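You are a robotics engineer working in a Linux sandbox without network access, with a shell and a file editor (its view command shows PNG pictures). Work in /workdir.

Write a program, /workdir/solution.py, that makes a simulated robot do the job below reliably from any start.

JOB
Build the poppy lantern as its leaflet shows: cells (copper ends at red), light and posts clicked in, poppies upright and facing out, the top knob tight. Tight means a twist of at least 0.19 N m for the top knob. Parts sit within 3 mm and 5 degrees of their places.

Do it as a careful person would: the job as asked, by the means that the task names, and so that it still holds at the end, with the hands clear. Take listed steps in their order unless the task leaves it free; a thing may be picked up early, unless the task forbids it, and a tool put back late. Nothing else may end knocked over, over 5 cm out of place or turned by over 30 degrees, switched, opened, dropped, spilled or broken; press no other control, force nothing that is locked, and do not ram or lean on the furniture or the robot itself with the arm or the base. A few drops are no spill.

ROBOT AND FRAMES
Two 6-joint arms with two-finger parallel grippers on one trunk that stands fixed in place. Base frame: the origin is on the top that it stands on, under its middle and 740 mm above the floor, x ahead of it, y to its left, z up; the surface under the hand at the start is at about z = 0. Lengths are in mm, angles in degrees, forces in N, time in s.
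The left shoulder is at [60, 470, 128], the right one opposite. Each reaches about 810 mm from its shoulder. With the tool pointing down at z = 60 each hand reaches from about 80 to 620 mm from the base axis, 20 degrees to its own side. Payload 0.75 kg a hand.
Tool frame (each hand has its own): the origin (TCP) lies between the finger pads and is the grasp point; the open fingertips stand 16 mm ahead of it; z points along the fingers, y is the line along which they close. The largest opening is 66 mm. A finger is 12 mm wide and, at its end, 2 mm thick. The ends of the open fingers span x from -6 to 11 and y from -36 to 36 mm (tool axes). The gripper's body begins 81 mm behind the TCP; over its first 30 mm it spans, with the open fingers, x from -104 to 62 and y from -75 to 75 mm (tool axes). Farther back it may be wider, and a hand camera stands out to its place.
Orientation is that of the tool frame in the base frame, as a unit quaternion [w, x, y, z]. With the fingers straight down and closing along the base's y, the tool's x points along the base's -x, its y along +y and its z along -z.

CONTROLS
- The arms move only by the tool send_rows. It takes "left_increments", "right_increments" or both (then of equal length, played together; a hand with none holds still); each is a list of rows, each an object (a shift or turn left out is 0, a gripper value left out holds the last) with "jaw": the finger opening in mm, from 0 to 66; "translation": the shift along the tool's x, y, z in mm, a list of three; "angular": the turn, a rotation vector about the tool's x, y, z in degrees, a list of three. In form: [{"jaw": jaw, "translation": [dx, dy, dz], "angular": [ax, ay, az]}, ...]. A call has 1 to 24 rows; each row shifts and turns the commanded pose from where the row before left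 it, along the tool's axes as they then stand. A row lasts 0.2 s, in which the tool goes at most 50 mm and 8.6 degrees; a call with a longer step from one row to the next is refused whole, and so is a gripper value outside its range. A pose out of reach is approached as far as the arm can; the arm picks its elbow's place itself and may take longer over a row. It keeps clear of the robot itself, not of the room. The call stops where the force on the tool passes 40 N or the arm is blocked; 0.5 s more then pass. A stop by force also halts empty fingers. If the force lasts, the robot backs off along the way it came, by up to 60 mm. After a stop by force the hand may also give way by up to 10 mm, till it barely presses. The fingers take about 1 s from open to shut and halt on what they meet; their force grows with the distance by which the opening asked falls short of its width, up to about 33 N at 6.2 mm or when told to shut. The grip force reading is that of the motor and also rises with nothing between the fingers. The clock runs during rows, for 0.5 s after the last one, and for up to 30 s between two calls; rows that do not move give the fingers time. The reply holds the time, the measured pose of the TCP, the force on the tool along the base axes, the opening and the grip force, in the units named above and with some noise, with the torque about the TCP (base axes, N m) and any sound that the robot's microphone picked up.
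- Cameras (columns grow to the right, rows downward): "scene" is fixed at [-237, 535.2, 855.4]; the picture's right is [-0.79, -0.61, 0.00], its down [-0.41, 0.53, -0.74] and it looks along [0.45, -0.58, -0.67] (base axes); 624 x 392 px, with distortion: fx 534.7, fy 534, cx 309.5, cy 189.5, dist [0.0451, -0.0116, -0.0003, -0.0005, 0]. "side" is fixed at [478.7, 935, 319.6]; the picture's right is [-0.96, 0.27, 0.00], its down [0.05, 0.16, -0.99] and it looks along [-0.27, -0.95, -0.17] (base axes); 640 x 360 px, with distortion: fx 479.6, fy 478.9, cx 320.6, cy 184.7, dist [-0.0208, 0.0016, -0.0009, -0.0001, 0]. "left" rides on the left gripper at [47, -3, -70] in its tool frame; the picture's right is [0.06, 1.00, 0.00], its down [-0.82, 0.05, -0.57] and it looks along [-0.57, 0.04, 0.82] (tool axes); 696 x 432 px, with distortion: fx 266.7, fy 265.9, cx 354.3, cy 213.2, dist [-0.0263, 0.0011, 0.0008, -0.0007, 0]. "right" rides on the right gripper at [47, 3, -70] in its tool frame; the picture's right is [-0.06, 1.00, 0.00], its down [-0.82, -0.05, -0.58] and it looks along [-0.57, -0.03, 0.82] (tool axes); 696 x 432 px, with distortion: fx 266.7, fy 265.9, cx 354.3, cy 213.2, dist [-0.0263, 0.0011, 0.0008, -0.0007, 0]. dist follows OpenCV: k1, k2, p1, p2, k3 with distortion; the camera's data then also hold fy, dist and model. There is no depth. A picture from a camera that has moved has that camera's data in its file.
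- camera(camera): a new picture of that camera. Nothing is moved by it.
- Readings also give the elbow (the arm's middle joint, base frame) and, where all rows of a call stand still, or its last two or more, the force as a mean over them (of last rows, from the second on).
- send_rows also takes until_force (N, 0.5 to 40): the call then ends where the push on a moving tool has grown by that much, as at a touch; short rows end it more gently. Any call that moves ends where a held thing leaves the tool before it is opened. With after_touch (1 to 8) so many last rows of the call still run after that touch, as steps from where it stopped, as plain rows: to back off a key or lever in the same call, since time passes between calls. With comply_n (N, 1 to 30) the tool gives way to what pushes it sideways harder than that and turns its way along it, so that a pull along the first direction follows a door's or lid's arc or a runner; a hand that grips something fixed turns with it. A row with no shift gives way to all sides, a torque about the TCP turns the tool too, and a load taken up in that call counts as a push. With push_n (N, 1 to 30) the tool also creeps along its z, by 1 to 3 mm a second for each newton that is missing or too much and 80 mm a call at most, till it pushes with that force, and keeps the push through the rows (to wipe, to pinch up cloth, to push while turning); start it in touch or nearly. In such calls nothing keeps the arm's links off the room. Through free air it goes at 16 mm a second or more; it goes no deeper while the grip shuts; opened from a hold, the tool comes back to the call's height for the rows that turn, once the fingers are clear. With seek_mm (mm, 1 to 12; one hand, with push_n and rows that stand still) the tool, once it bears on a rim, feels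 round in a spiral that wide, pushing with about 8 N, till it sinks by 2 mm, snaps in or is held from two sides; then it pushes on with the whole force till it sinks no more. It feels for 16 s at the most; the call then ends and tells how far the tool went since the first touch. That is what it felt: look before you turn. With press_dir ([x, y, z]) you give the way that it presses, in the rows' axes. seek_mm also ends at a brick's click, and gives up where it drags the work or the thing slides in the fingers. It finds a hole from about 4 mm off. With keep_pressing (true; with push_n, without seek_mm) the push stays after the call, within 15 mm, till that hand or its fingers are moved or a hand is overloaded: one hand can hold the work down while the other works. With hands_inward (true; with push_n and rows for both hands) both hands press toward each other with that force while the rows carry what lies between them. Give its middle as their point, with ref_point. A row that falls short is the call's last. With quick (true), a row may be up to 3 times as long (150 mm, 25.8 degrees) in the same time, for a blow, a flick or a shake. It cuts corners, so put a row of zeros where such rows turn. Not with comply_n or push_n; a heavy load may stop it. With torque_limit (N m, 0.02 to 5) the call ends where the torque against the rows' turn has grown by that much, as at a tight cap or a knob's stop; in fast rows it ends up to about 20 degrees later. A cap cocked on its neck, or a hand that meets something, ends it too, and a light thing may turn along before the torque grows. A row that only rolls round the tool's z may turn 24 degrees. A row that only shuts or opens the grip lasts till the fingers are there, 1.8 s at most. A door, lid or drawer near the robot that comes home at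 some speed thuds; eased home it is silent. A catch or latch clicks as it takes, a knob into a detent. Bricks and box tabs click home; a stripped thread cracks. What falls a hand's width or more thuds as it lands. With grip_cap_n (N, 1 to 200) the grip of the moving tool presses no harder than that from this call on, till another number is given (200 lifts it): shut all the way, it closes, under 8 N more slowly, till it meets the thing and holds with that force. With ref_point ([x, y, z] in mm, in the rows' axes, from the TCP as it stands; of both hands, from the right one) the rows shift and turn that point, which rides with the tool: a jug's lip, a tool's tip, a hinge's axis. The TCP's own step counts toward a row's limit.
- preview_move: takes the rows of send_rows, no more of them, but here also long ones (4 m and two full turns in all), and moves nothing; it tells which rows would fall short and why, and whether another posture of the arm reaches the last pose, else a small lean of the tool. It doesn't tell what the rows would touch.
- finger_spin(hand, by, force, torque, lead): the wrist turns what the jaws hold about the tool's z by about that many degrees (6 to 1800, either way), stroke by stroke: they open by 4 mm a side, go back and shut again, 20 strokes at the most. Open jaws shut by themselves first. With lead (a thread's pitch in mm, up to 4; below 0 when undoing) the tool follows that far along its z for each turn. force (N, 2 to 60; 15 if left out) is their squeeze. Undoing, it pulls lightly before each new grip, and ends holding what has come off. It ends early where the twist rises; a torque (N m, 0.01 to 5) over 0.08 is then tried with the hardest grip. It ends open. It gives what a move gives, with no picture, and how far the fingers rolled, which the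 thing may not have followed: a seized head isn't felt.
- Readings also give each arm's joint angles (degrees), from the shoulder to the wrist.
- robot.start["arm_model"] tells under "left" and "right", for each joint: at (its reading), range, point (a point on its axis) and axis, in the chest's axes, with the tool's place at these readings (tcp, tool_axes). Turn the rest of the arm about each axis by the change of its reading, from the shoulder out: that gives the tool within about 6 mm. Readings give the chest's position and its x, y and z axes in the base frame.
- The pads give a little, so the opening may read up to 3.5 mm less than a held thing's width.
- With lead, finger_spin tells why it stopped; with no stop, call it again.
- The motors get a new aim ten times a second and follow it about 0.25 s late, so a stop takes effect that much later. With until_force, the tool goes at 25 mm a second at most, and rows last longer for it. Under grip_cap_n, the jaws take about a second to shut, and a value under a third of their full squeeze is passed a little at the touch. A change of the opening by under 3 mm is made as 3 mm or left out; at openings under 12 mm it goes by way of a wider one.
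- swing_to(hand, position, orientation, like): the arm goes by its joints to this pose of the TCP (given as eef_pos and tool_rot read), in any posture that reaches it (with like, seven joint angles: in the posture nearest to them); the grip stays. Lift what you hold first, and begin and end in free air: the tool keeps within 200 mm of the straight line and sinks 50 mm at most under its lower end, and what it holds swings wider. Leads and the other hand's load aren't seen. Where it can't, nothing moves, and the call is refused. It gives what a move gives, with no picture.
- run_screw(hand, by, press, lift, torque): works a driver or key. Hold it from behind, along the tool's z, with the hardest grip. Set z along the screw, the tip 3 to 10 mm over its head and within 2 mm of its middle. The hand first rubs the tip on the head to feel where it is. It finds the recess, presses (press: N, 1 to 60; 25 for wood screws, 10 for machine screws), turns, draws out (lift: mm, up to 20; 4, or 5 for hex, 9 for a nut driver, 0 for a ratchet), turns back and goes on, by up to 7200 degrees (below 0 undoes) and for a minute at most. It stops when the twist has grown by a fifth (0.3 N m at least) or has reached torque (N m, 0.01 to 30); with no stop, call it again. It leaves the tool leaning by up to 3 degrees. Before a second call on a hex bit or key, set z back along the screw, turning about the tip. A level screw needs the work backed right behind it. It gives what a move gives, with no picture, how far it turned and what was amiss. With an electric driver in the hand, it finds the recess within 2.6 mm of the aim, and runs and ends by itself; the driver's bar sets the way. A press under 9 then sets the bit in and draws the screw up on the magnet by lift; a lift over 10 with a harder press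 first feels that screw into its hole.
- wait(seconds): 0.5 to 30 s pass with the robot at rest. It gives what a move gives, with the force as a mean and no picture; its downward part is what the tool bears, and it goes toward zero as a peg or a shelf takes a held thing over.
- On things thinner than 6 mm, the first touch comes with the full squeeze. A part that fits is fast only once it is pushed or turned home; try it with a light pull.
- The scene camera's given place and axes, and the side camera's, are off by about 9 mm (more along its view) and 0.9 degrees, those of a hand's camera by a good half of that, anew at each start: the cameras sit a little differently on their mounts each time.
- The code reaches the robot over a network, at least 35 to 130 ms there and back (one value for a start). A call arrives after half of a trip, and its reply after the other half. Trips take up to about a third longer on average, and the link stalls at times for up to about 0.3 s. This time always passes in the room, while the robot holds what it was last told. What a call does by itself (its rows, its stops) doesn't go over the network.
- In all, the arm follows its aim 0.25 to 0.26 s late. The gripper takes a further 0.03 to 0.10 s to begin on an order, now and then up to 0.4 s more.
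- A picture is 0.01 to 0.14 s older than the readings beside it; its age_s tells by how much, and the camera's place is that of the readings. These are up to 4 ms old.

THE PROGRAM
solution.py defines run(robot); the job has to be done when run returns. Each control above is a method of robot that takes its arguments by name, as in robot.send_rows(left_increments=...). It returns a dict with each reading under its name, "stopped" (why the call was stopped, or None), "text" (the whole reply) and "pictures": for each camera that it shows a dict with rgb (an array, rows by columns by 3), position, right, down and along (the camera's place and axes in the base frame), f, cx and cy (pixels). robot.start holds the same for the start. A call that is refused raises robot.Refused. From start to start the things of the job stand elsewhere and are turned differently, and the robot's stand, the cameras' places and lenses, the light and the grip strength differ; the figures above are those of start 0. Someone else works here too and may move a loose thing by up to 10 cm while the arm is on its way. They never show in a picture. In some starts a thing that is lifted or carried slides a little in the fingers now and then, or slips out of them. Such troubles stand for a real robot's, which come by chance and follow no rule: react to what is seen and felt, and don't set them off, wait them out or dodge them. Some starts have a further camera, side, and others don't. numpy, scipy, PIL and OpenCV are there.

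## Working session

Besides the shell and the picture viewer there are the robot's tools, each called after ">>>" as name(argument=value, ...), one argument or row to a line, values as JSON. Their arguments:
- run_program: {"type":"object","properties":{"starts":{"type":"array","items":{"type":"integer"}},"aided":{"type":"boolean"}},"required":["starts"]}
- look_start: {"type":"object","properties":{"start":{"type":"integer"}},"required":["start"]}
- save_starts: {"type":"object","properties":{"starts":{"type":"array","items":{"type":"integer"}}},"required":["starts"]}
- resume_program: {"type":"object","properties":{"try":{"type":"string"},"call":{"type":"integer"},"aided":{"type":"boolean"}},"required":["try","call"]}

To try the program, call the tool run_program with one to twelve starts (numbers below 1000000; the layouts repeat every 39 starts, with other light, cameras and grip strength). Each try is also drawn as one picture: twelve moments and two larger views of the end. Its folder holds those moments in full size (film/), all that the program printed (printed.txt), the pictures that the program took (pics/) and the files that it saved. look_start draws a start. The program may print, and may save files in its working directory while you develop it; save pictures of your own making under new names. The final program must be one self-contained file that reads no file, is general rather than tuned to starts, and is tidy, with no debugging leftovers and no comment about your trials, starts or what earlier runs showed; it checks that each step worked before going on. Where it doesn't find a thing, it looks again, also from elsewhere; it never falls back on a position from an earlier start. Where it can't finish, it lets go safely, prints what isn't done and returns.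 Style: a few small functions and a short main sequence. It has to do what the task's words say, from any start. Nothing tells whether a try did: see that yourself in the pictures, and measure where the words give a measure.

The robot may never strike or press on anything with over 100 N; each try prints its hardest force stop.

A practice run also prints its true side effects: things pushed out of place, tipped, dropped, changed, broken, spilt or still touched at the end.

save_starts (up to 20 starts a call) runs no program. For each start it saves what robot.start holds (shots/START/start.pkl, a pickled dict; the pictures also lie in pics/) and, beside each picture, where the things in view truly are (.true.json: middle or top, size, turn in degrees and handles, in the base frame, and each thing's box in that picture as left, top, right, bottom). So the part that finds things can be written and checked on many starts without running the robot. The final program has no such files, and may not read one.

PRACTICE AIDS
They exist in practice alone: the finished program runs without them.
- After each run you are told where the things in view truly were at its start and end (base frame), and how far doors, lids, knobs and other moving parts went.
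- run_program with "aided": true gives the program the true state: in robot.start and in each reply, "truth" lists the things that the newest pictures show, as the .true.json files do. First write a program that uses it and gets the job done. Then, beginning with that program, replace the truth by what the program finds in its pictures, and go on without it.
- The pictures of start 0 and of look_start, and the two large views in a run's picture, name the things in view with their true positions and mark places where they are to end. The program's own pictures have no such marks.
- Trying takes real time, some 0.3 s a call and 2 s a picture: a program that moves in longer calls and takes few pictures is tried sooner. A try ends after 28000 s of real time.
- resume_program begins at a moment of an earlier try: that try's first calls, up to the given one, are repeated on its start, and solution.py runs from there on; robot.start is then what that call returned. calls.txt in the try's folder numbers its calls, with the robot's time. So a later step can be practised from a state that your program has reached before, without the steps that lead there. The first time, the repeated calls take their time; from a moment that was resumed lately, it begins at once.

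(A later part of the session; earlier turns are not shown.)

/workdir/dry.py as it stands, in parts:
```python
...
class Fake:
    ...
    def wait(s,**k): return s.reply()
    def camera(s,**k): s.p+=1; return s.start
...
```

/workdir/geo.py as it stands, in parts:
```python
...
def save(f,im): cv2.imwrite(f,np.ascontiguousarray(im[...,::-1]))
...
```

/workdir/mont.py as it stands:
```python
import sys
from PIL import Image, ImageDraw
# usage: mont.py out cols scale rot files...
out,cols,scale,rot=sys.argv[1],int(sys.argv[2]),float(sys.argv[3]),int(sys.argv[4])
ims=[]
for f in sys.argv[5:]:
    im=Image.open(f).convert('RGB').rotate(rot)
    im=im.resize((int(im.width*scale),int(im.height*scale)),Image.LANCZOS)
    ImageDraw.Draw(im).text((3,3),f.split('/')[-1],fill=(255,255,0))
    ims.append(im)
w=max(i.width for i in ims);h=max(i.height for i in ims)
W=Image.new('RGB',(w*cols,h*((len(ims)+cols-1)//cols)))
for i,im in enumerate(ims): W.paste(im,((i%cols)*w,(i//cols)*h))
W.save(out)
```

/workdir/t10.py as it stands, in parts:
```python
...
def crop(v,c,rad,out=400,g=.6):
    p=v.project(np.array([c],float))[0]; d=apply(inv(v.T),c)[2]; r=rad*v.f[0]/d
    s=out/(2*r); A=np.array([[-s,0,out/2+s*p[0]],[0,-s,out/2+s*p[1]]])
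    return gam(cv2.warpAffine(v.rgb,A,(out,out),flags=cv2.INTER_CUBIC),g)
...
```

>>> resume_program(
  try="043_start206",
  call=83,
  aided=true,
)

```text
start 206: the program ran to its end; ended at 190 s after 4 calls; force stops 0; side effects: lt cell2 is still touched; picture: runs/045_start206/film.png
truly, at the start (base frame, mm): lantern base middle [224.0, -31.0, 21.0], turned -101.0 degrees; poppy pane middle [110.0, 151.0, 52.0], turned -85.0 degrees; poppy pane middle [146.0, 154.0, 52.0], turned -85.0 degrees; poppy pane middle [187.0, 158.0, 52.0], turned -85.0 degrees; poppy pane middle [223.0, 162.0, 52.0], turned -85.0 degrees; top frame middle [382.0, -285.0, 24.0], turned -103.0 degrees; lantern roof middle [387.0, -127.0, 19.0], turned 93.0 degrees; lantern cell middle [157.0, -155.0, 11.0], turned -8.0 degrees; lantern cell middle [233.0, -215.0, 17.0], turned 79.0 degrees; light stick middle [84.0, -77.0, 10.0], turned -140.0 degrees; grooved post middle [280.0, -166.0, 65.0], turned -90.0 degrees; grooved post middle [280.0, -205.0, 65.0], turned -90.0 degrees; grooved post middle [280.0, -244.0, 65.0], turned -90.0 degrees; grooved post middle [280.0, -283.0, 65.0], turned -90.0 degrees; top knob middle [373.0, 108.0, 15.0], turned 164.0 degrees; lantern leaflet middle [575.0, -56.0, 133.0], turned -90.0 degrees
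truly, at the end (base frame, mm): lantern base middle [224.0, -31.0, 21.0], turned -101.0 degrees; poppy pane middle [110.0, 151.0, 52.0], turned -85.0 degrees; poppy pane middle [146.0, 154.0, 52.0], turned -85.0 degrees; poppy pane middle [187.0, 158.0, 52.0], turned -85.0 degrees; poppy pane middle [223.0, 162.0, 52.0], turned -85.0 degrees; top frame middle [382.0, -285.0, 24.0], turned -103.0 degrees; lantern roof middle [387.0, -127.0, 19.0], turned 93.0 degrees; lantern cell middle [157.0, -155.0, 11.0], turned -6.0 degrees; lantern cell middle [363.0, 3.0, 25.0], turned 46.0 degrees; light stick middle [84.0, -77.0, 10.0], turned -140.0 degrees; grooved post middle [281.0, -164.0, 65.0], turned -90.0 degrees; grooved post middle [282.0, -203.0, 65.0], turned -90.0 degrees; grooved post middle [282.0, -242.0, 65.0], turned -90.0 degrees; grooved post middle [282.0, -281.0, 65.0], turned -90.0 degrees; top knob middle [373.0, 108.0, 15.0], turned 164.0 degrees; lantern leaflet middle [575.0, -56.0, 133.0], turned -90.0 degrees
time_s: 187.3
left_eef_pos: [203.8, 27.4, 179.9]
left_tool_rot: [-0.086, -0.614, 0.747, -0.239]
left_wrist_force: [0.0, -1.3, -0.7]
left_torque: [0.04, 0.02, -0.01]
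left_width: 66.0
left_gripper_force: 0.1
left_joint angles: [72.4, 3.1, 0.0, 100.5, -1.4, 47.0, 152.0]
left_elbow: [83.1, 398.2, 424.1]
right_eef_pos: [360.2, 9.7, 56.1]
right_tool_rot: [0.042, -0.387, 0.921, 0.005]
right_wrist_force: [-0.7, -2.3, 24.3]
right_torque: [-0.45, 0.21, 0.02]
right_width: 13.0
right_gripper_force: 33.2
right_joint angles: [58.8, 45.0, 0.0, 53.2, -2.4, 77.6, 13.7]
right_elbow: [192.0, -253.0, 298.0]
right joints allow a turn about the tool's z of: [160.0, -190.0]
chest position: [0.0, 0.0, 128.0]
chest axes: [[1.0, 0.0, 0.0002], [0.0, 1.0, 0.0], [-0.0002, 0.0, 1.0]]
time_s: 189.9
left_eef_pos: [203.8, 27.4, 180.0]
left_tool_rot: [-0.086, -0.614, 0.747, -0.239]
left_wrist_force: [0.2, -1.1, -0.7]
left_mean force: [0.65, -1.54, -0.55]
left_torque: [0.02, 0.01, 0.0]
left_width: 66.0
left_gripper_force: 0.1
left_joint angles: [72.4, 3.0, 0.0, 100.5, -1.4, 47.0, 152.0]
left_elbow: [83.1, 398.2, 424.1]
right_eef_pos: [360.0, 9.4, 55.1]
right_tool_rot: [0.041, -0.386, 0.922, 0.005]
right_wrist_force: [-1.3, -2.7, 22.3]
right_mean force: [-0.9, -1.52, 23.2]
right_torque: [-0.39, 0.17, -0.02]
right_width: 12.7
right_gripper_force: 33.3
right_joint angles: [58.8, 45.1, 0.0, 53.3, -2.3, 77.5, 13.7]
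right_elbow: [192.0, -252.1, 298.0]
chest position: [0.0, 0.0, 128.0]
chest axes: [[1.0, 0.0, 0.0002], [0.0, 1.0, 0.0], [-0.0002, 0.0, 1.0]]
```

```bash
cd /workdir && P=runs/045_start206/pics; ls $P; python mont.py v/a.png 2 0.9 0 $(ls $P/*.png | tail -3); cat runs/045_start206/film/../printed.txt | tail -3
```

```text
106_scene.json
106_scene.png
107_right.json
107_right.png
108_left.json
108_left.png
right_elbow: [192.0, -252.1, 298.0]
chest position: [0.0, 0.0, 128.0]
chest axes: [[1.0, 0.0, 0.0002], [0.0, 1.0, 0.0], [-0.0002, 0.0, 1.0]]
```

View /workdir/v/a.png

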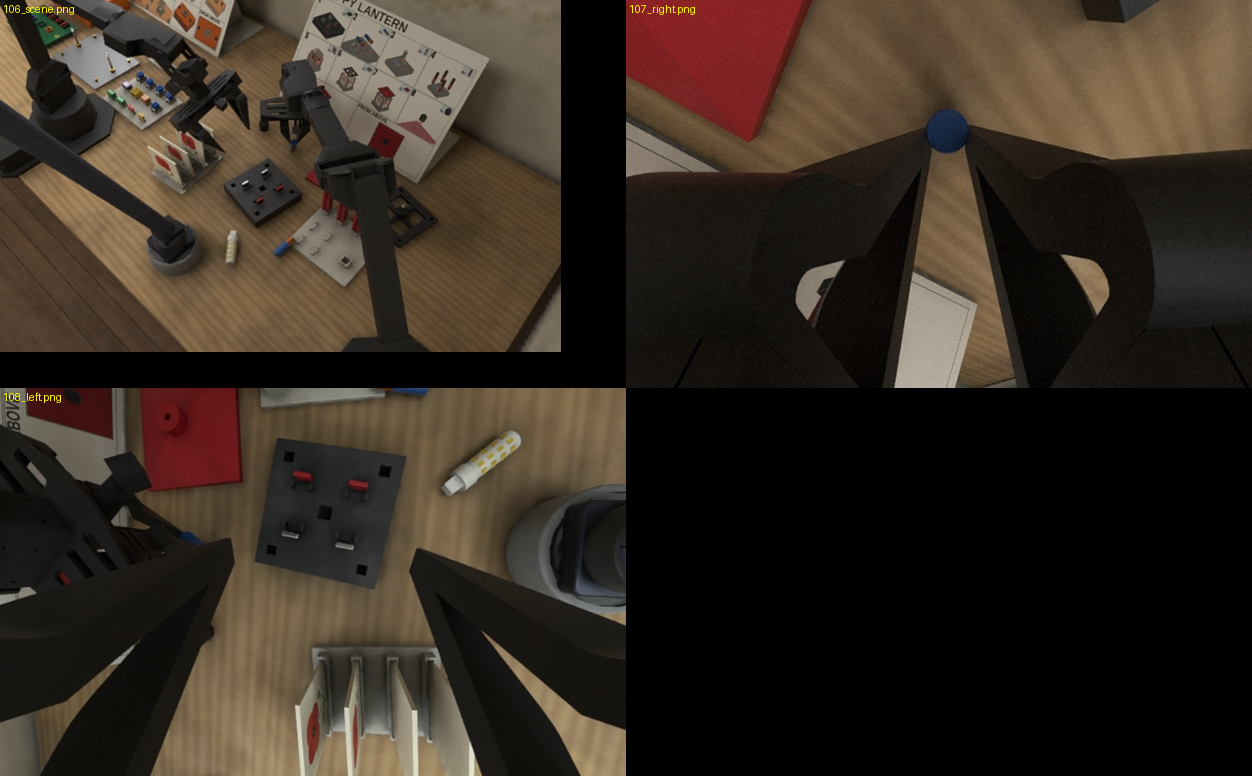

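```bash
cd /workdir && cat > solution.py <<'F'
def run(robot):
    print(robot.start['right_eef_pos'], robot.start['right_tool_rot'], robot.start['right_wrist_force'])
    r = robot.camera(camera='right')
    for t in r['truth']:
        if 'cell' in t['name']: print(t['centre'], t['tilt'], t['yaw'], t['foot_top_z'])
F
```

```text
(no output)
```

>>> resume_program(
  try="043_start206",
  call=80,
  aided=true,
)

```text
start 206: the program ran to its end; ended at 176 s after 1 calls; force stops 0; side effects: lt cell2 is still touched; picture: runs/046_start206/film.png
truly, at the start (base frame, mm): lantern base middle [224.0, -31.0, 21.0], turned -101.0 degrees; poppy pane middle [110.0, 151.0, 52.0], turned -85.0 degrees; poppy pane middle [146.0, 154.0, 52.0], turned -85.0 degrees; poppy pane middle [187.0, 158.0, 52.0], turned -85.0 degrees; poppy pane middle [223.0, 162.0, 52.0], turned -85.0 degrees; top frame middle [382.0, -285.0, 24.0], turned -103.0 degrees; lantern roof middle [387.0, -127.0, 19.0], turned 93.0 degrees; lantern cell middle [157.0, -155.0, 11.0], turned -8.0 degrees; lantern cell middle [233.0, -215.0, 17.0], turned 79.0 degrees; light stick middle [84.0, -77.0, 10.0], turned -140.0 degrees; grooved post middle [280.0, -166.0, 65.0], turned -90.0 degrees; grooved post middle [280.0, -205.0, 65.0], turned -90.0 degrees; grooved post middle [280.0, -244.0, 65.0], turned -90.0 degrees; grooved post middle [280.0, -283.0, 65.0], turned -90.0 degrees; top knob middle [373.0, 108.0, 15.0], turned 164.0 degrees; lantern leaflet middle [575.0, -56.0, 133.0], turned -90.0 degrees
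truly, at the end (base frame, mm): lantern base middle [224.0, -31.0, 21.0], turned -101.0 degrees; poppy pane middle [110.0, 151.0, 52.0], turned -85.0 degrees; poppy pane middle [146.0, 154.0, 52.0], turned -85.0 degrees; poppy pane middle [187.0, 158.0, 52.0], turned -85.0 degrees; poppy pane middle [223.0, 162.0, 52.0], turned -85.0 degrees; top frame middle [382.0, -285.0, 24.0], turned -103.0 degrees; lantern roof middle [387.0, -127.0, 19.0], turned 93.0 degrees; lantern cell middle [157.0, -155.0, 11.0], turned -6.0 degrees; lantern cell middle [232.0, -214.0, 46.0], turned 79.0 degrees; light stick middle [84.0, -77.0, 10.0], turned -140.0 degrees; grooved post middle [281.0, -164.0, 65.0], turned -90.0 degrees; grooved post middle [282.0, -203.0, 65.0], turned -90.0 degrees; grooved post middle [282.0, -242.0, 65.0], turned -90.0 degrees; grooved post middle [282.0, -281.0, 65.0], turned -90.0 degrees; top knob middle [373.0, 108.0, 15.0], turned 164.0 degrees; parts stand middle [236.0, -223.0, 10.0], turned -90.0 degrees
[221.0, -213.2, 57.3] [0.194, -0.613, 0.76, -0.092] [1.3, 0.9, -8.1]
[157.0, -155.0, 11.0] 14 -6.0 [-1.0, 23.0]
[232.0, -214.0, 46.0] 13 79.0 [34.0, 57.0]
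```

>>> resume_program(
  try="043_start206",
  call=81,
  aided=true,
)

```text
start 206: the program ran to its end; ended at 183 s after 1 calls; force stops 0; side effects: lt cell2 is still touched; picture: runs/047_start206/film.png
truly, at the start (base frame, mm): lantern base middle [224.0, -31.0, 21.0], turned -101.0 degrees; poppy pane middle [110.0, 151.0, 52.0], turned -85.0 degrees; poppy pane middle [146.0, 154.0, 52.0], turned -85.0 degrees; poppy pane middle [187.0, 158.0, 52.0], turned -85.0 degrees; poppy pane middle [223.0, 162.0, 52.0], turned -85.0 degrees; top frame middle [382.0, -285.0, 24.0], turned -103.0 degrees; lantern roof middle [387.0, -127.0, 19.0], turned 93.0 degrees; lantern cell middle [157.0, -155.0, 11.0], turned -8.0 degrees; lantern cell middle [233.0, -215.0, 17.0], turned 79.0 degrees; light stick middle [84.0, -77.0, 10.0], turned -140.0 degrees; grooved post middle [280.0, -166.0, 65.0], turned -90.0 degrees; grooved post middle [280.0, -205.0, 65.0], turned -90.0 degrees; grooved post middle [280.0, -244.0, 65.0], turned -90.0 degrees; grooved post middle [280.0, -283.0, 65.0], turned -90.0 degrees; top knob middle [373.0, 108.0, 15.0], turned 164.0 degrees; lantern leaflet middle [575.0, -56.0, 133.0], turned -90.0 degrees
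truly, at the end (base frame, mm): lantern base middle [224.0, -31.0, 21.0], turned -101.0 degrees; poppy pane middle [110.0, 151.0, 52.0], turned -85.0 degrees; poppy pane middle [146.0, 154.0, 52.0], turned -85.0 degrees; poppy pane middle [187.0, 158.0, 52.0], turned -85.0 degrees; poppy pane middle [223.0, 162.0, 52.0], turned -85.0 degrees; top frame middle [382.0, -285.0, 24.0], turned -103.0 degrees; lantern roof middle [387.0, -127.0, 19.0], turned 93.0 degrees; lantern cell middle [157.0, -155.0, 11.0], turned -6.0 degrees; lantern cell middle [361.0, 0.0, 33.0], turned 50.0 degrees; light stick middle [84.0, -77.0, 10.0], turned -140.0 degrees; grooved post middle [281.0, -164.0, 65.0], turned -90.0 degrees; grooved post middle [282.0, -203.0, 65.0], turned -90.0 degrees; grooved post middle [282.0, -242.0, 65.0], turned -90.0 degrees; grooved post middle [282.0, -281.0, 65.0], turned -90.0 degrees; top knob middle [373.0, 108.0, 15.0], turned 164.0 degrees; lantern leaflet middle [575.0, -56.0, 133.0], turned -90.0 degrees
[358.0, 6.2, 64.4] [0.029, -0.384, 0.923, -0.005] [0.6, 0.1, 4.2]
[157.0, -155.0, 11.0] 14 -6.0 [-1.0, 23.0]
[361.0, 0.0, 33.0] 81 50.0 [6.0, 60.0]
```

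```bash
cd /workdir && cp final_v1.py solution.py; n=$(grep -n "missed the top frame" runs/042_start69/printed.txt | cut -d: -f1); sed -n "$((n-14)),$((n+2))p" runs/042_start69/printed.txt | cut -c1-170; grep -E "TRUTH|^top frame|^knob|find knob|find top|Setback|PICK (knob|top|roof)" runs/042_start69/printed.txt | cut -c1-170; echo; n=$(grep -n "Setback" runs/042_start41/printed.txt | head -1 | cut -d: -f1); sed -n "$((n-10)),$((n+1))p" runs/042_start41/printed.txt | cut -c1-170; grep TRUTH runs/042_start41/printed.txt
```

```text
 z 3.5 [0.1 -0.09 0.25] [1.19 0.07 4.15] F [-0.2 -1.8 5.9] w 2.0 33.1
 z 0.5 [0.09 -0.09 0.24] [1.33 -0.13 2.25] F [0.6 -1. 6.5] w 2.0 32.9
 z -2.5 [-0. -0.02 0.13] [1.78 -0.22 2.11] F [0.6 -0.4 14. ] w 2.0 32.9
 open [0.43 -0.1 0.15] [2.02 0.51 -0.92] F [-2.2 5.9 0.8] w 17.0 0.1
 locate base 0.63 947.68 [-0.09 0.04 -0.38 -0.2 0.1 0.03]
 locate pane 0.77 194.2 [-0.25 -0.12 0.05 -0.1 0.01 -0.16]
 placed 1 1 [-0.25 -0.12 0.05 -0.1 0.01 -0.16]
PICK top frame right lean 0.27 True call 505
 locate top frame 0.69 474.69 [-0.04 -0.27 -1.11 -0.02 -0.05 -0.16]
 settle [-1.31 -0.12 -1.23] [0.03 -0.02 0.29 0.11 -0.15 -0.19]
 settle [-0.75 0.74 0.34] [0.08 0.14 -0.3 0.14 0.51 -0.02]
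 settle [-0.04 0.62 -0.53] [0.02 0.17 -0.16 0.11 0.11 0.04]
 locate top frame 0.67 843.39 [-0.15 -0.19 -0.13 0.02 -0.01 -0.01]
 down [-0.02 0.14 0.21] [-1.55 0.2 -1.42] F [-0.4 0.5 3.1] w 31.6 0.1
Setback: the fingers missed the top frame.
 locate base 0.64 2151.95 [1.29 1.35 0.29 0.36 0.11 0.28]
 locate stand 0.73 793.6 [-0.05 -0.83 -1.46 -0.5 -0.15 -0.13]
 find top frame 0.98 0.61 [425.91 -242.16 0.25]
 find top frame 0.59 0.3 [375.25 -240.74 0.01]
 find top frame 0.56 0.35 [427.4 -198.95 0.1 ]
 find knob 0.88 0.74 [377.59 20.62 -1.07]
 find knob 0.7 0.29 [380.56 -249.58 0. ]
 find knob 0.7 0.27 [468.38 -234.7 -0.22]
top frame [425.81 -242.11 24. ] -1.83 [-0. 0. 1.] 0.0
knob [377.56 20.65 14.43] 8.06 [-0. 0. 1.] 0.0
TRUTH moved parts stand [261. -288. 10.] -> [254. -292. 10.] tilt 0 call 455
PICK top frame right lean 0.27 True call 505
Setback: the fingers missed the top frame.
 find top frame 0.98 0.66 [423.34 -243.23 -0.3 ]
 find top frame 0.55 0.32 [379.6 -242.38 -0.46]
 find top frame 0.55 0.35 [424.48 -192.36 -0.07]
 find knob 0.78 0.39 [466.87 -285.03 -0.23]
 find knob 0.77 0.3 [468.43 -245.98 -0.2 ]
 find knob 0.74 0.36 [470.31 -207.29 -0.07]
top frame [423.31 -243.21 23.45] 88.98 [-0. 0. 1.] 0.0
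PICK top frame right lean 0.11 True call 542
PICK roof right lean 0.1 True call 572
Setback: a knob was not found.
 find knob 0.97 0.73 [378.74 20.51 -0.98]
 find knob 0.65 0.59 [236.71 -136.87 -0.21]
 find knob 0.63 0.15 [236.56 -620.99 -0.06]
knob [378.69 20.57 14.52] 6.4 [-0. 0. 1.] 0.0
PICK knob left lean 30.29 True call 625

PICK pane right lean 14.68 True call 413
 locate rack 0.62 591.28 [-0.27 1.06 -2.29 0.27 0.28 0.04]
 wide 0.62 593.49 [-0.37 1.2 -2.46 0.12 0.63 0.07]
 locate pane 0.52 84.0 [-3.95 -0.25 0.54 0.03 1.11 0.1 ]
 wide 0.49 84.0 [-2.06 0.51 0.15 0.08 0.38 2.28]
 facing 0.0
 settle [0.09 0.82 1.17] [-0.04 0.1 -0.37 0.18 0.12 0.04]
 settle [-0.74 0.14 2.81] [0.11 -0.37 0.19 -0.11 -0.1 -0.15]
 settle [0.59 -0.46 0.69] [-0.08 -0.46 0.77 0.05 -0.6 -0.29]
 locate pane 0.5 200.14 [0.81 -0.06 -0.09 -0.09 -0.31 -0.07]
Setback: the pane is not where it was.
 locate base 0.66 1689.61 [-0.05 0.96 0.3 0.1 -0.1 -0.06]
TRUTH moved parts stand [298. -282. 10.] -> [290. -284. 10.] tilt 0 call 295
```

```bash
cd /workdir && grep -n wait runs/042_start69/calls.txt | head -2; n=$(grep wait runs/042_start69/calls.txt | head -1 | cut -d' ' -f1); sed -n "$((n-4)),$((n+3))p" runs/042_start69/calls.txt; cat > solution.py <<'F'
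def run(robot):
    print(robot.start['text'][:1200])
    r = robot.camera(camera='right')
    print(robot.wait(seconds=1)['right_width'])
F
```

```text
517:517 1105.5 s wait
520:520 1111.4 s wait
513 1099.1 s send_rows
514 1099.2 s camera
515 1102.0 s send_rows
516 1104.0 s send_rows
517 1105.5 s wait
518 1107.1 s send_rows
519 1109.9 s send_rows
520 1111.4 s wait
```

>>> resume_program(
  try="042_start69",
  call=516,
  aided=true,
)

```text
start 69: the program ran to its end; ended at 1106 s after 2 calls; force stops 0; side effects: lt frame is still touched; picture: runs/048_start69/film.png
truly, at the start (base frame, mm): lantern base middle [284.0, -83.0, 21.0], turned -88.0 degrees; poppy pane middle [165.0, 50.0, 52.0], turned -62.0 degrees; poppy pane middle [197.0, 67.0, 52.0], turned -62.0 degrees; poppy pane middle [233.0, 86.0, 52.0], turned -62.0 degrees; poppy pane middle [265.0, 103.0, 52.0], turned -62.0 degrees; top frame middle [422.0, -247.0, 24.0], turned 87.0 degrees; lantern roof middle [433.0, -91.0, 19.0], turned -96.0 degrees; lantern cell middle [135.0, -242.0, 7.0], turned 38.0 degrees; lantern cell middle [252.0, -211.0, 13.0], turned 79.0 degrees; light stick middle [216.0, -356.0, 16.0], turned -90.0 degrees; grooved post middle [295.0, -222.0, 65.0], turned -80.0 degrees; grooved post middle [302.0, -260.0, 65.0], turned -80.0 degrees; grooved post middle [309.0, -299.0, 65.0], turned -80.0 degrees; grooved post middle [316.0, -337.0, 65.0], turned -80.0 degrees; top knob middle [380.0, 16.0, 15.0], turned 50.0 degrees; panel rack middle [215.0, 77.0, 10.0], turned -62.0 degrees
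truly, at the end (base frame, mm): lantern base middle [285.0, -81.0, 21.0], turned -87.0 degrees; poppy pane middle [282.0, -35.0, 74.0], turned -177.0 degrees; poppy pane middle [330.0, -79.0, 74.0], turned 93.0 degrees; poppy pane middle [287.0, -127.0, 74.0], turned 2.0 degrees; poppy pane middle [239.0, -84.0, 74.0], turned -88.0 degrees; top frame middle [420.0, -248.0, 24.0], turned 88.0 degrees; lantern roof middle [433.0, -91.0, 19.0], turned -96.0 degrees; lantern cell middle [259.0, -82.0, 37.0], turned -87.0 degrees; lantern cell middle [311.0, -80.0, 37.0], turned -88.0 degrees; light stick middle [285.0, -81.0, 52.0], turned -177.0 degrees; grooved post middle [333.0, -125.0, 73.0], turned 2.0 degrees; grooved post middle [329.0, -33.0, 73.0], turned 3.0 degrees; grooved post middle [241.0, -129.0, 73.0], turned -87.0 degrees; grooved post middle [237.0, -37.0, 73.0], turned -88.0 degrees; top knob middle [380.0, 16.0, 15.0], turned 50.0 degrees; parts stand middle [254.0, -292.0, 10.0], turned -80.0 degrees
time_s: 1104.0
left_eef_pos: [238.7, -82.6, 181.4]
left_tool_rot: [0.195, 0.65, 0.705, -0.205]
left_wrist_force: [1.0, -3.6, -0.5]
left_mean force: [1.52, -3.37, -1.38]
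left_torque: [-0.09, 0.03, 0.0]
left_width: 17.0
left_gripper_force: 0.0
left_joint angles: [68.3, 24.7, 0.0, 70.4, 13.7, 54.6, -22.0]
left_elbow: [125.9, 302.8, 376.2]
right_eef_pos: [422.0, -249.8, 23.4]
right_tool_rot: [-0.024, -0.331, 0.943, 0.024]
right_wrist_force: [-2.5, -0.7, 3.1]
right_mean force: [-1.55, -0.94, 2.97]
right_torque: [-0.07, -0.11, 0.03]
right_width: 24.7
right_gripper_force: 33.4
right_joint angles: [29.8, 23.7, 0.0, 97.6, 3.7, 61.0, -10.7]
right_elbow: [211.9, -383.1, 378.8]
right joints allow a turn about the tool's z of: [180.0, -160.0]
chest position: [0.0, 0.0, 128.1]
chest axes: [[1.0, 0.0, 0.0], [0.0, 1.0, 0.0], [0.0, 0.0, 1.0]]
24.7
```

```bash
cd /workdir && cp final_v1.py solution.py; grep -h -A1 -E "^ down" runs/04[12]_*/printed.txt | grep "^ shut" | awk '{print $(NF-1)}' | sort -n | uniq -c | awk '{printf "%s:%s ", $2, $1}'
```

```text
1.9:8 2.0:21 2.1:12 2.2:22 2.3:4 12.5:2 12.6:2 12.7:7 12.8:8 12.9:11 13.0:5 15.0:4 15.1:34 15.2:25 15.5:1 16.2:3 16.3:4 16.4:6 16.5:1 16.6:3 20.1:1 20.2:1 20.3:1 20.4:4 20.5:6 20.6:1 20.8:3 24.1:1 24.3:1 24.4:5 24.5:6 24.7:2 24.8:1 26.2:3 26.4:3 26.6:5 26.7:2 26.8:1 26.9:1 27.0:2 
```

```bash
cd /workdir && P=runs/048_start69/pics; ls $P; python - <<'F'
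from PIL import Image
import glob
a=Image.open(sorted(glob.glob('/workdir/runs/048_start69/pics/*right.png'))[-1]).crop((240,90,470,290)).resize((690,600),Image.LANCZOS)
fs=sorted(glob.glob('/workdir/runs/042_start69/pics/*right.png'),key=lambda f:int(f.split('/')[-1].split('_')[0]))
print([f.split('/')[-1] for f in fs][-30:])
import numpy as np
W=Image.new('RGB',(690,600)); W.paste(Image.fromarray((255*(np.array(a.convert('RGB'))/255.)**.55).astype('uint8')),(0,0)); W.save('/workdir/v/a.png')
F
```

```text
573_right.json
573_right.png
['476_right.png', '481_right.png', '509_right.png', '526_right.png', '558_right.png', '564_right.png', '569_right.png', '584_right.png', '586_right.png', '588_right.png', '590_right.png', '601_right.png', '604_right.png', '608_right.png', '614_right.png', '629_right.png', '632_right.png', '636_right.png', '640_right.png', '644_right.png', '659_right.png', '671_right.png', '673_right.png', '675_right.png', '677_right.png', '701_right.png', '705_right.png', '741_right.png', '744_right.png', '878_right.png']
```

View /workdir/v/a.png

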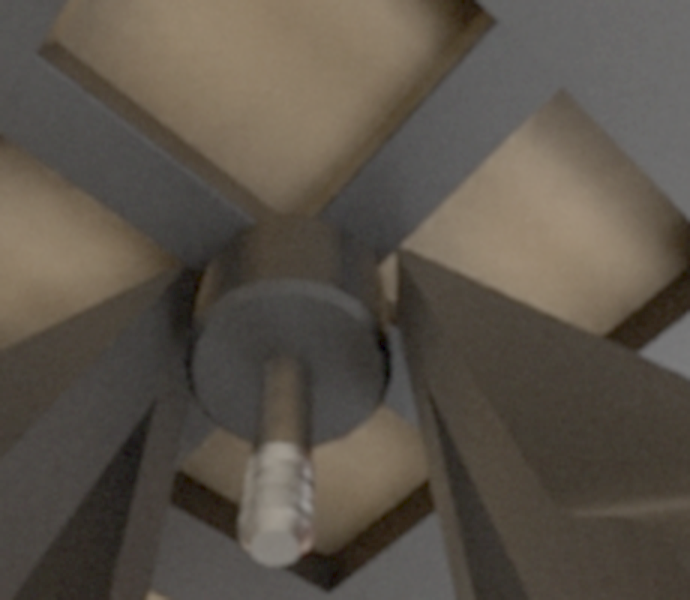

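```bash
cd /workdir && cp -r src src_bak043 && grep -n "def send" -A 16 src/b_arm.py && grep -n "def set_down" -B2 -A 10 src/j_build.py && grep -n "def insert" -A 52 src/j_build.py
```

```text
92:    def send(self, path, jaw=None, **options):
93-        """Aims at these joint angles, one row each."""
94-        for first in range(0, len(path), 24):
95-            rows = []
96-            for q in path[first:first + 24]:
97-                T = forward(self.hand, self.aim)
98-                step = untwist(inv(T) @ forward(self.hand, q - self.offsets - sag(q)))
99-                step = np.r_[step[:3].round(1), step[3:].round(2)]
100-                rows.append({'translation': step[:3].tolist(), 'angular': step[3:].tolist()})
101-                self.aim = inverse(self.hand, T @ twist(step))
102-            if jaw is not None:
103-                rows[0]['jaw'] = float(np.clip(jaw, 0, OPEN))
104-            self.play(rows, **options)
105-
106-    @property
107-    def goal(self):
108-        """The joint angles that the present aim stands for."""
96-
97-
98:def set_down(arm, seat, twin):
99-    """Lowers the load onto the table; returns the tool's pose there."""
100-    T = seat.T @ twin @ inv(arm.load.grip)
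101-    arm.settle(shift(z=seat.depth) @ T, FINGERTIP, 2)
102-    lower(arm, T, seat.depth)
103-    return T
104-
105-
106-def let_go(arm, T, width):
107-    """Opens the fingers and draws them straight up from the tool pose T, at their present roll."""
108-    arm.jaw(width)
268:    def insert(self, arm, seat, twin):
269-        """Tries to put the load into a seat on a carrier; returns the tool's pose there, or None."""
270-        thing, planned = arm.load, seat.T @ twin @ inv(arm.load.grip)
271-        seen = self.sight(arm, seat)
272-        grip = inv(arm.T) @ thing.T  # with the arm's present error in it
273-        T = shift(*self.rng.uniform(-.8, .8, 2) * (len(thing.misses) > 1)) @ seat.T @ twin @ inv(grip)
274-        if not seen and len(thing.misses) < 3 or apart(planned, T, 12, 6):
275-            log('REPLAN')  #dev
276-            return None
277-        start, copper = seat.depth + 2.5, seat.T[:3, 0] * (1, 1, 0) * (thing.kind is CELL)
278-        arm.settle(shift(*copper + start * UP) @ T, apply(grip, (0, 0, thing.kind.bottom)), .4)
279-        if thing.kind is CELL:
280-            T, start = hook_cell(arm, T, copper), 10
281-        seated = push_home(arm, T, start, seat.on is BASE)
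282-        if self.caught(arm, T) if thing.kind is KNOB else seated:
283-            return T
284-        log('BLOCKED')  #dev
285-        keep('blocked', [self.other(arm).look(), arm.look()], [Thing(thing.kind, arm.T @ thing.grip), seat.carrier])  #dev
286-        arm.rise(T, seat.depth + 25)
287-        return None
288-
289-    def release(self, arm, T, seat):
290-        thing, arm.load = arm.load, None
291-        thing.grip, thing.T, thing.seat, thing.misses = None, seat.T, seat, []
292-        thing.hops, thing.front = thing.hops + 1, 0 if thing.kind is STICK else thing.front  # the stick may roll
293-        self.things.append(thing)
294-        let_go(arm, T, PARTS[thing.kind].opening)
295-
296-    def place(self, arm, seat, twin):
297-        """Tries to put the load into a seat; tells whether it has let go of it there."""
298-        thing = arm.load
299-        thing.misses.append(seat.T[:3, 3])
300-        self.go(arm, shift(z=seat.depth + 25) @ seat.T @ twin @ inv(thing.grip), seat.depth + 30)
301-        T = (self.insert if seat.carrier else set_down)(arm, seat, twin)
302-        if T is not None:
303-            thing.home = seat.on is BASE and thing.kind in FAST
304-            self.release(arm, T, seat)
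305-        return T is not None
306-
307-    def sits(self, arm, thing):
308-        """Tells by new pictures whether a part that has no click lies right in its seat."""
309-        views = [self.other(arm).look(), arm.look()]
310-        self.locate(thing.seat.carrier, views)
311-        if not self.locate(thing, views):
312-            self.see(thing, self.circle(arm, thing.middle + (thing.kind.half[2] + 5) * UP, 3))
313-        log('  placed', 1, 1, untwist(inv(thing.seat.T) @ thing.T))  #dev
314-        keep('placed', views, [thing, *self.of_kind(BASE)])  #dev
315-        return not apart(thing.seat.T, thing.T, 3.5, 4)
316-
317-    def advance(self, kind):
318-        """Moves one part of a kind on: into the lantern, or to a place where it can be grasped better."""
319-        held = [arm.load for arm in self.arms if arm.load]
320-        loose = sorted((t for t in self.of_kind(kind) if not t.home), key=lambda t: norm(t.middle - SHOULDER['right']))
```

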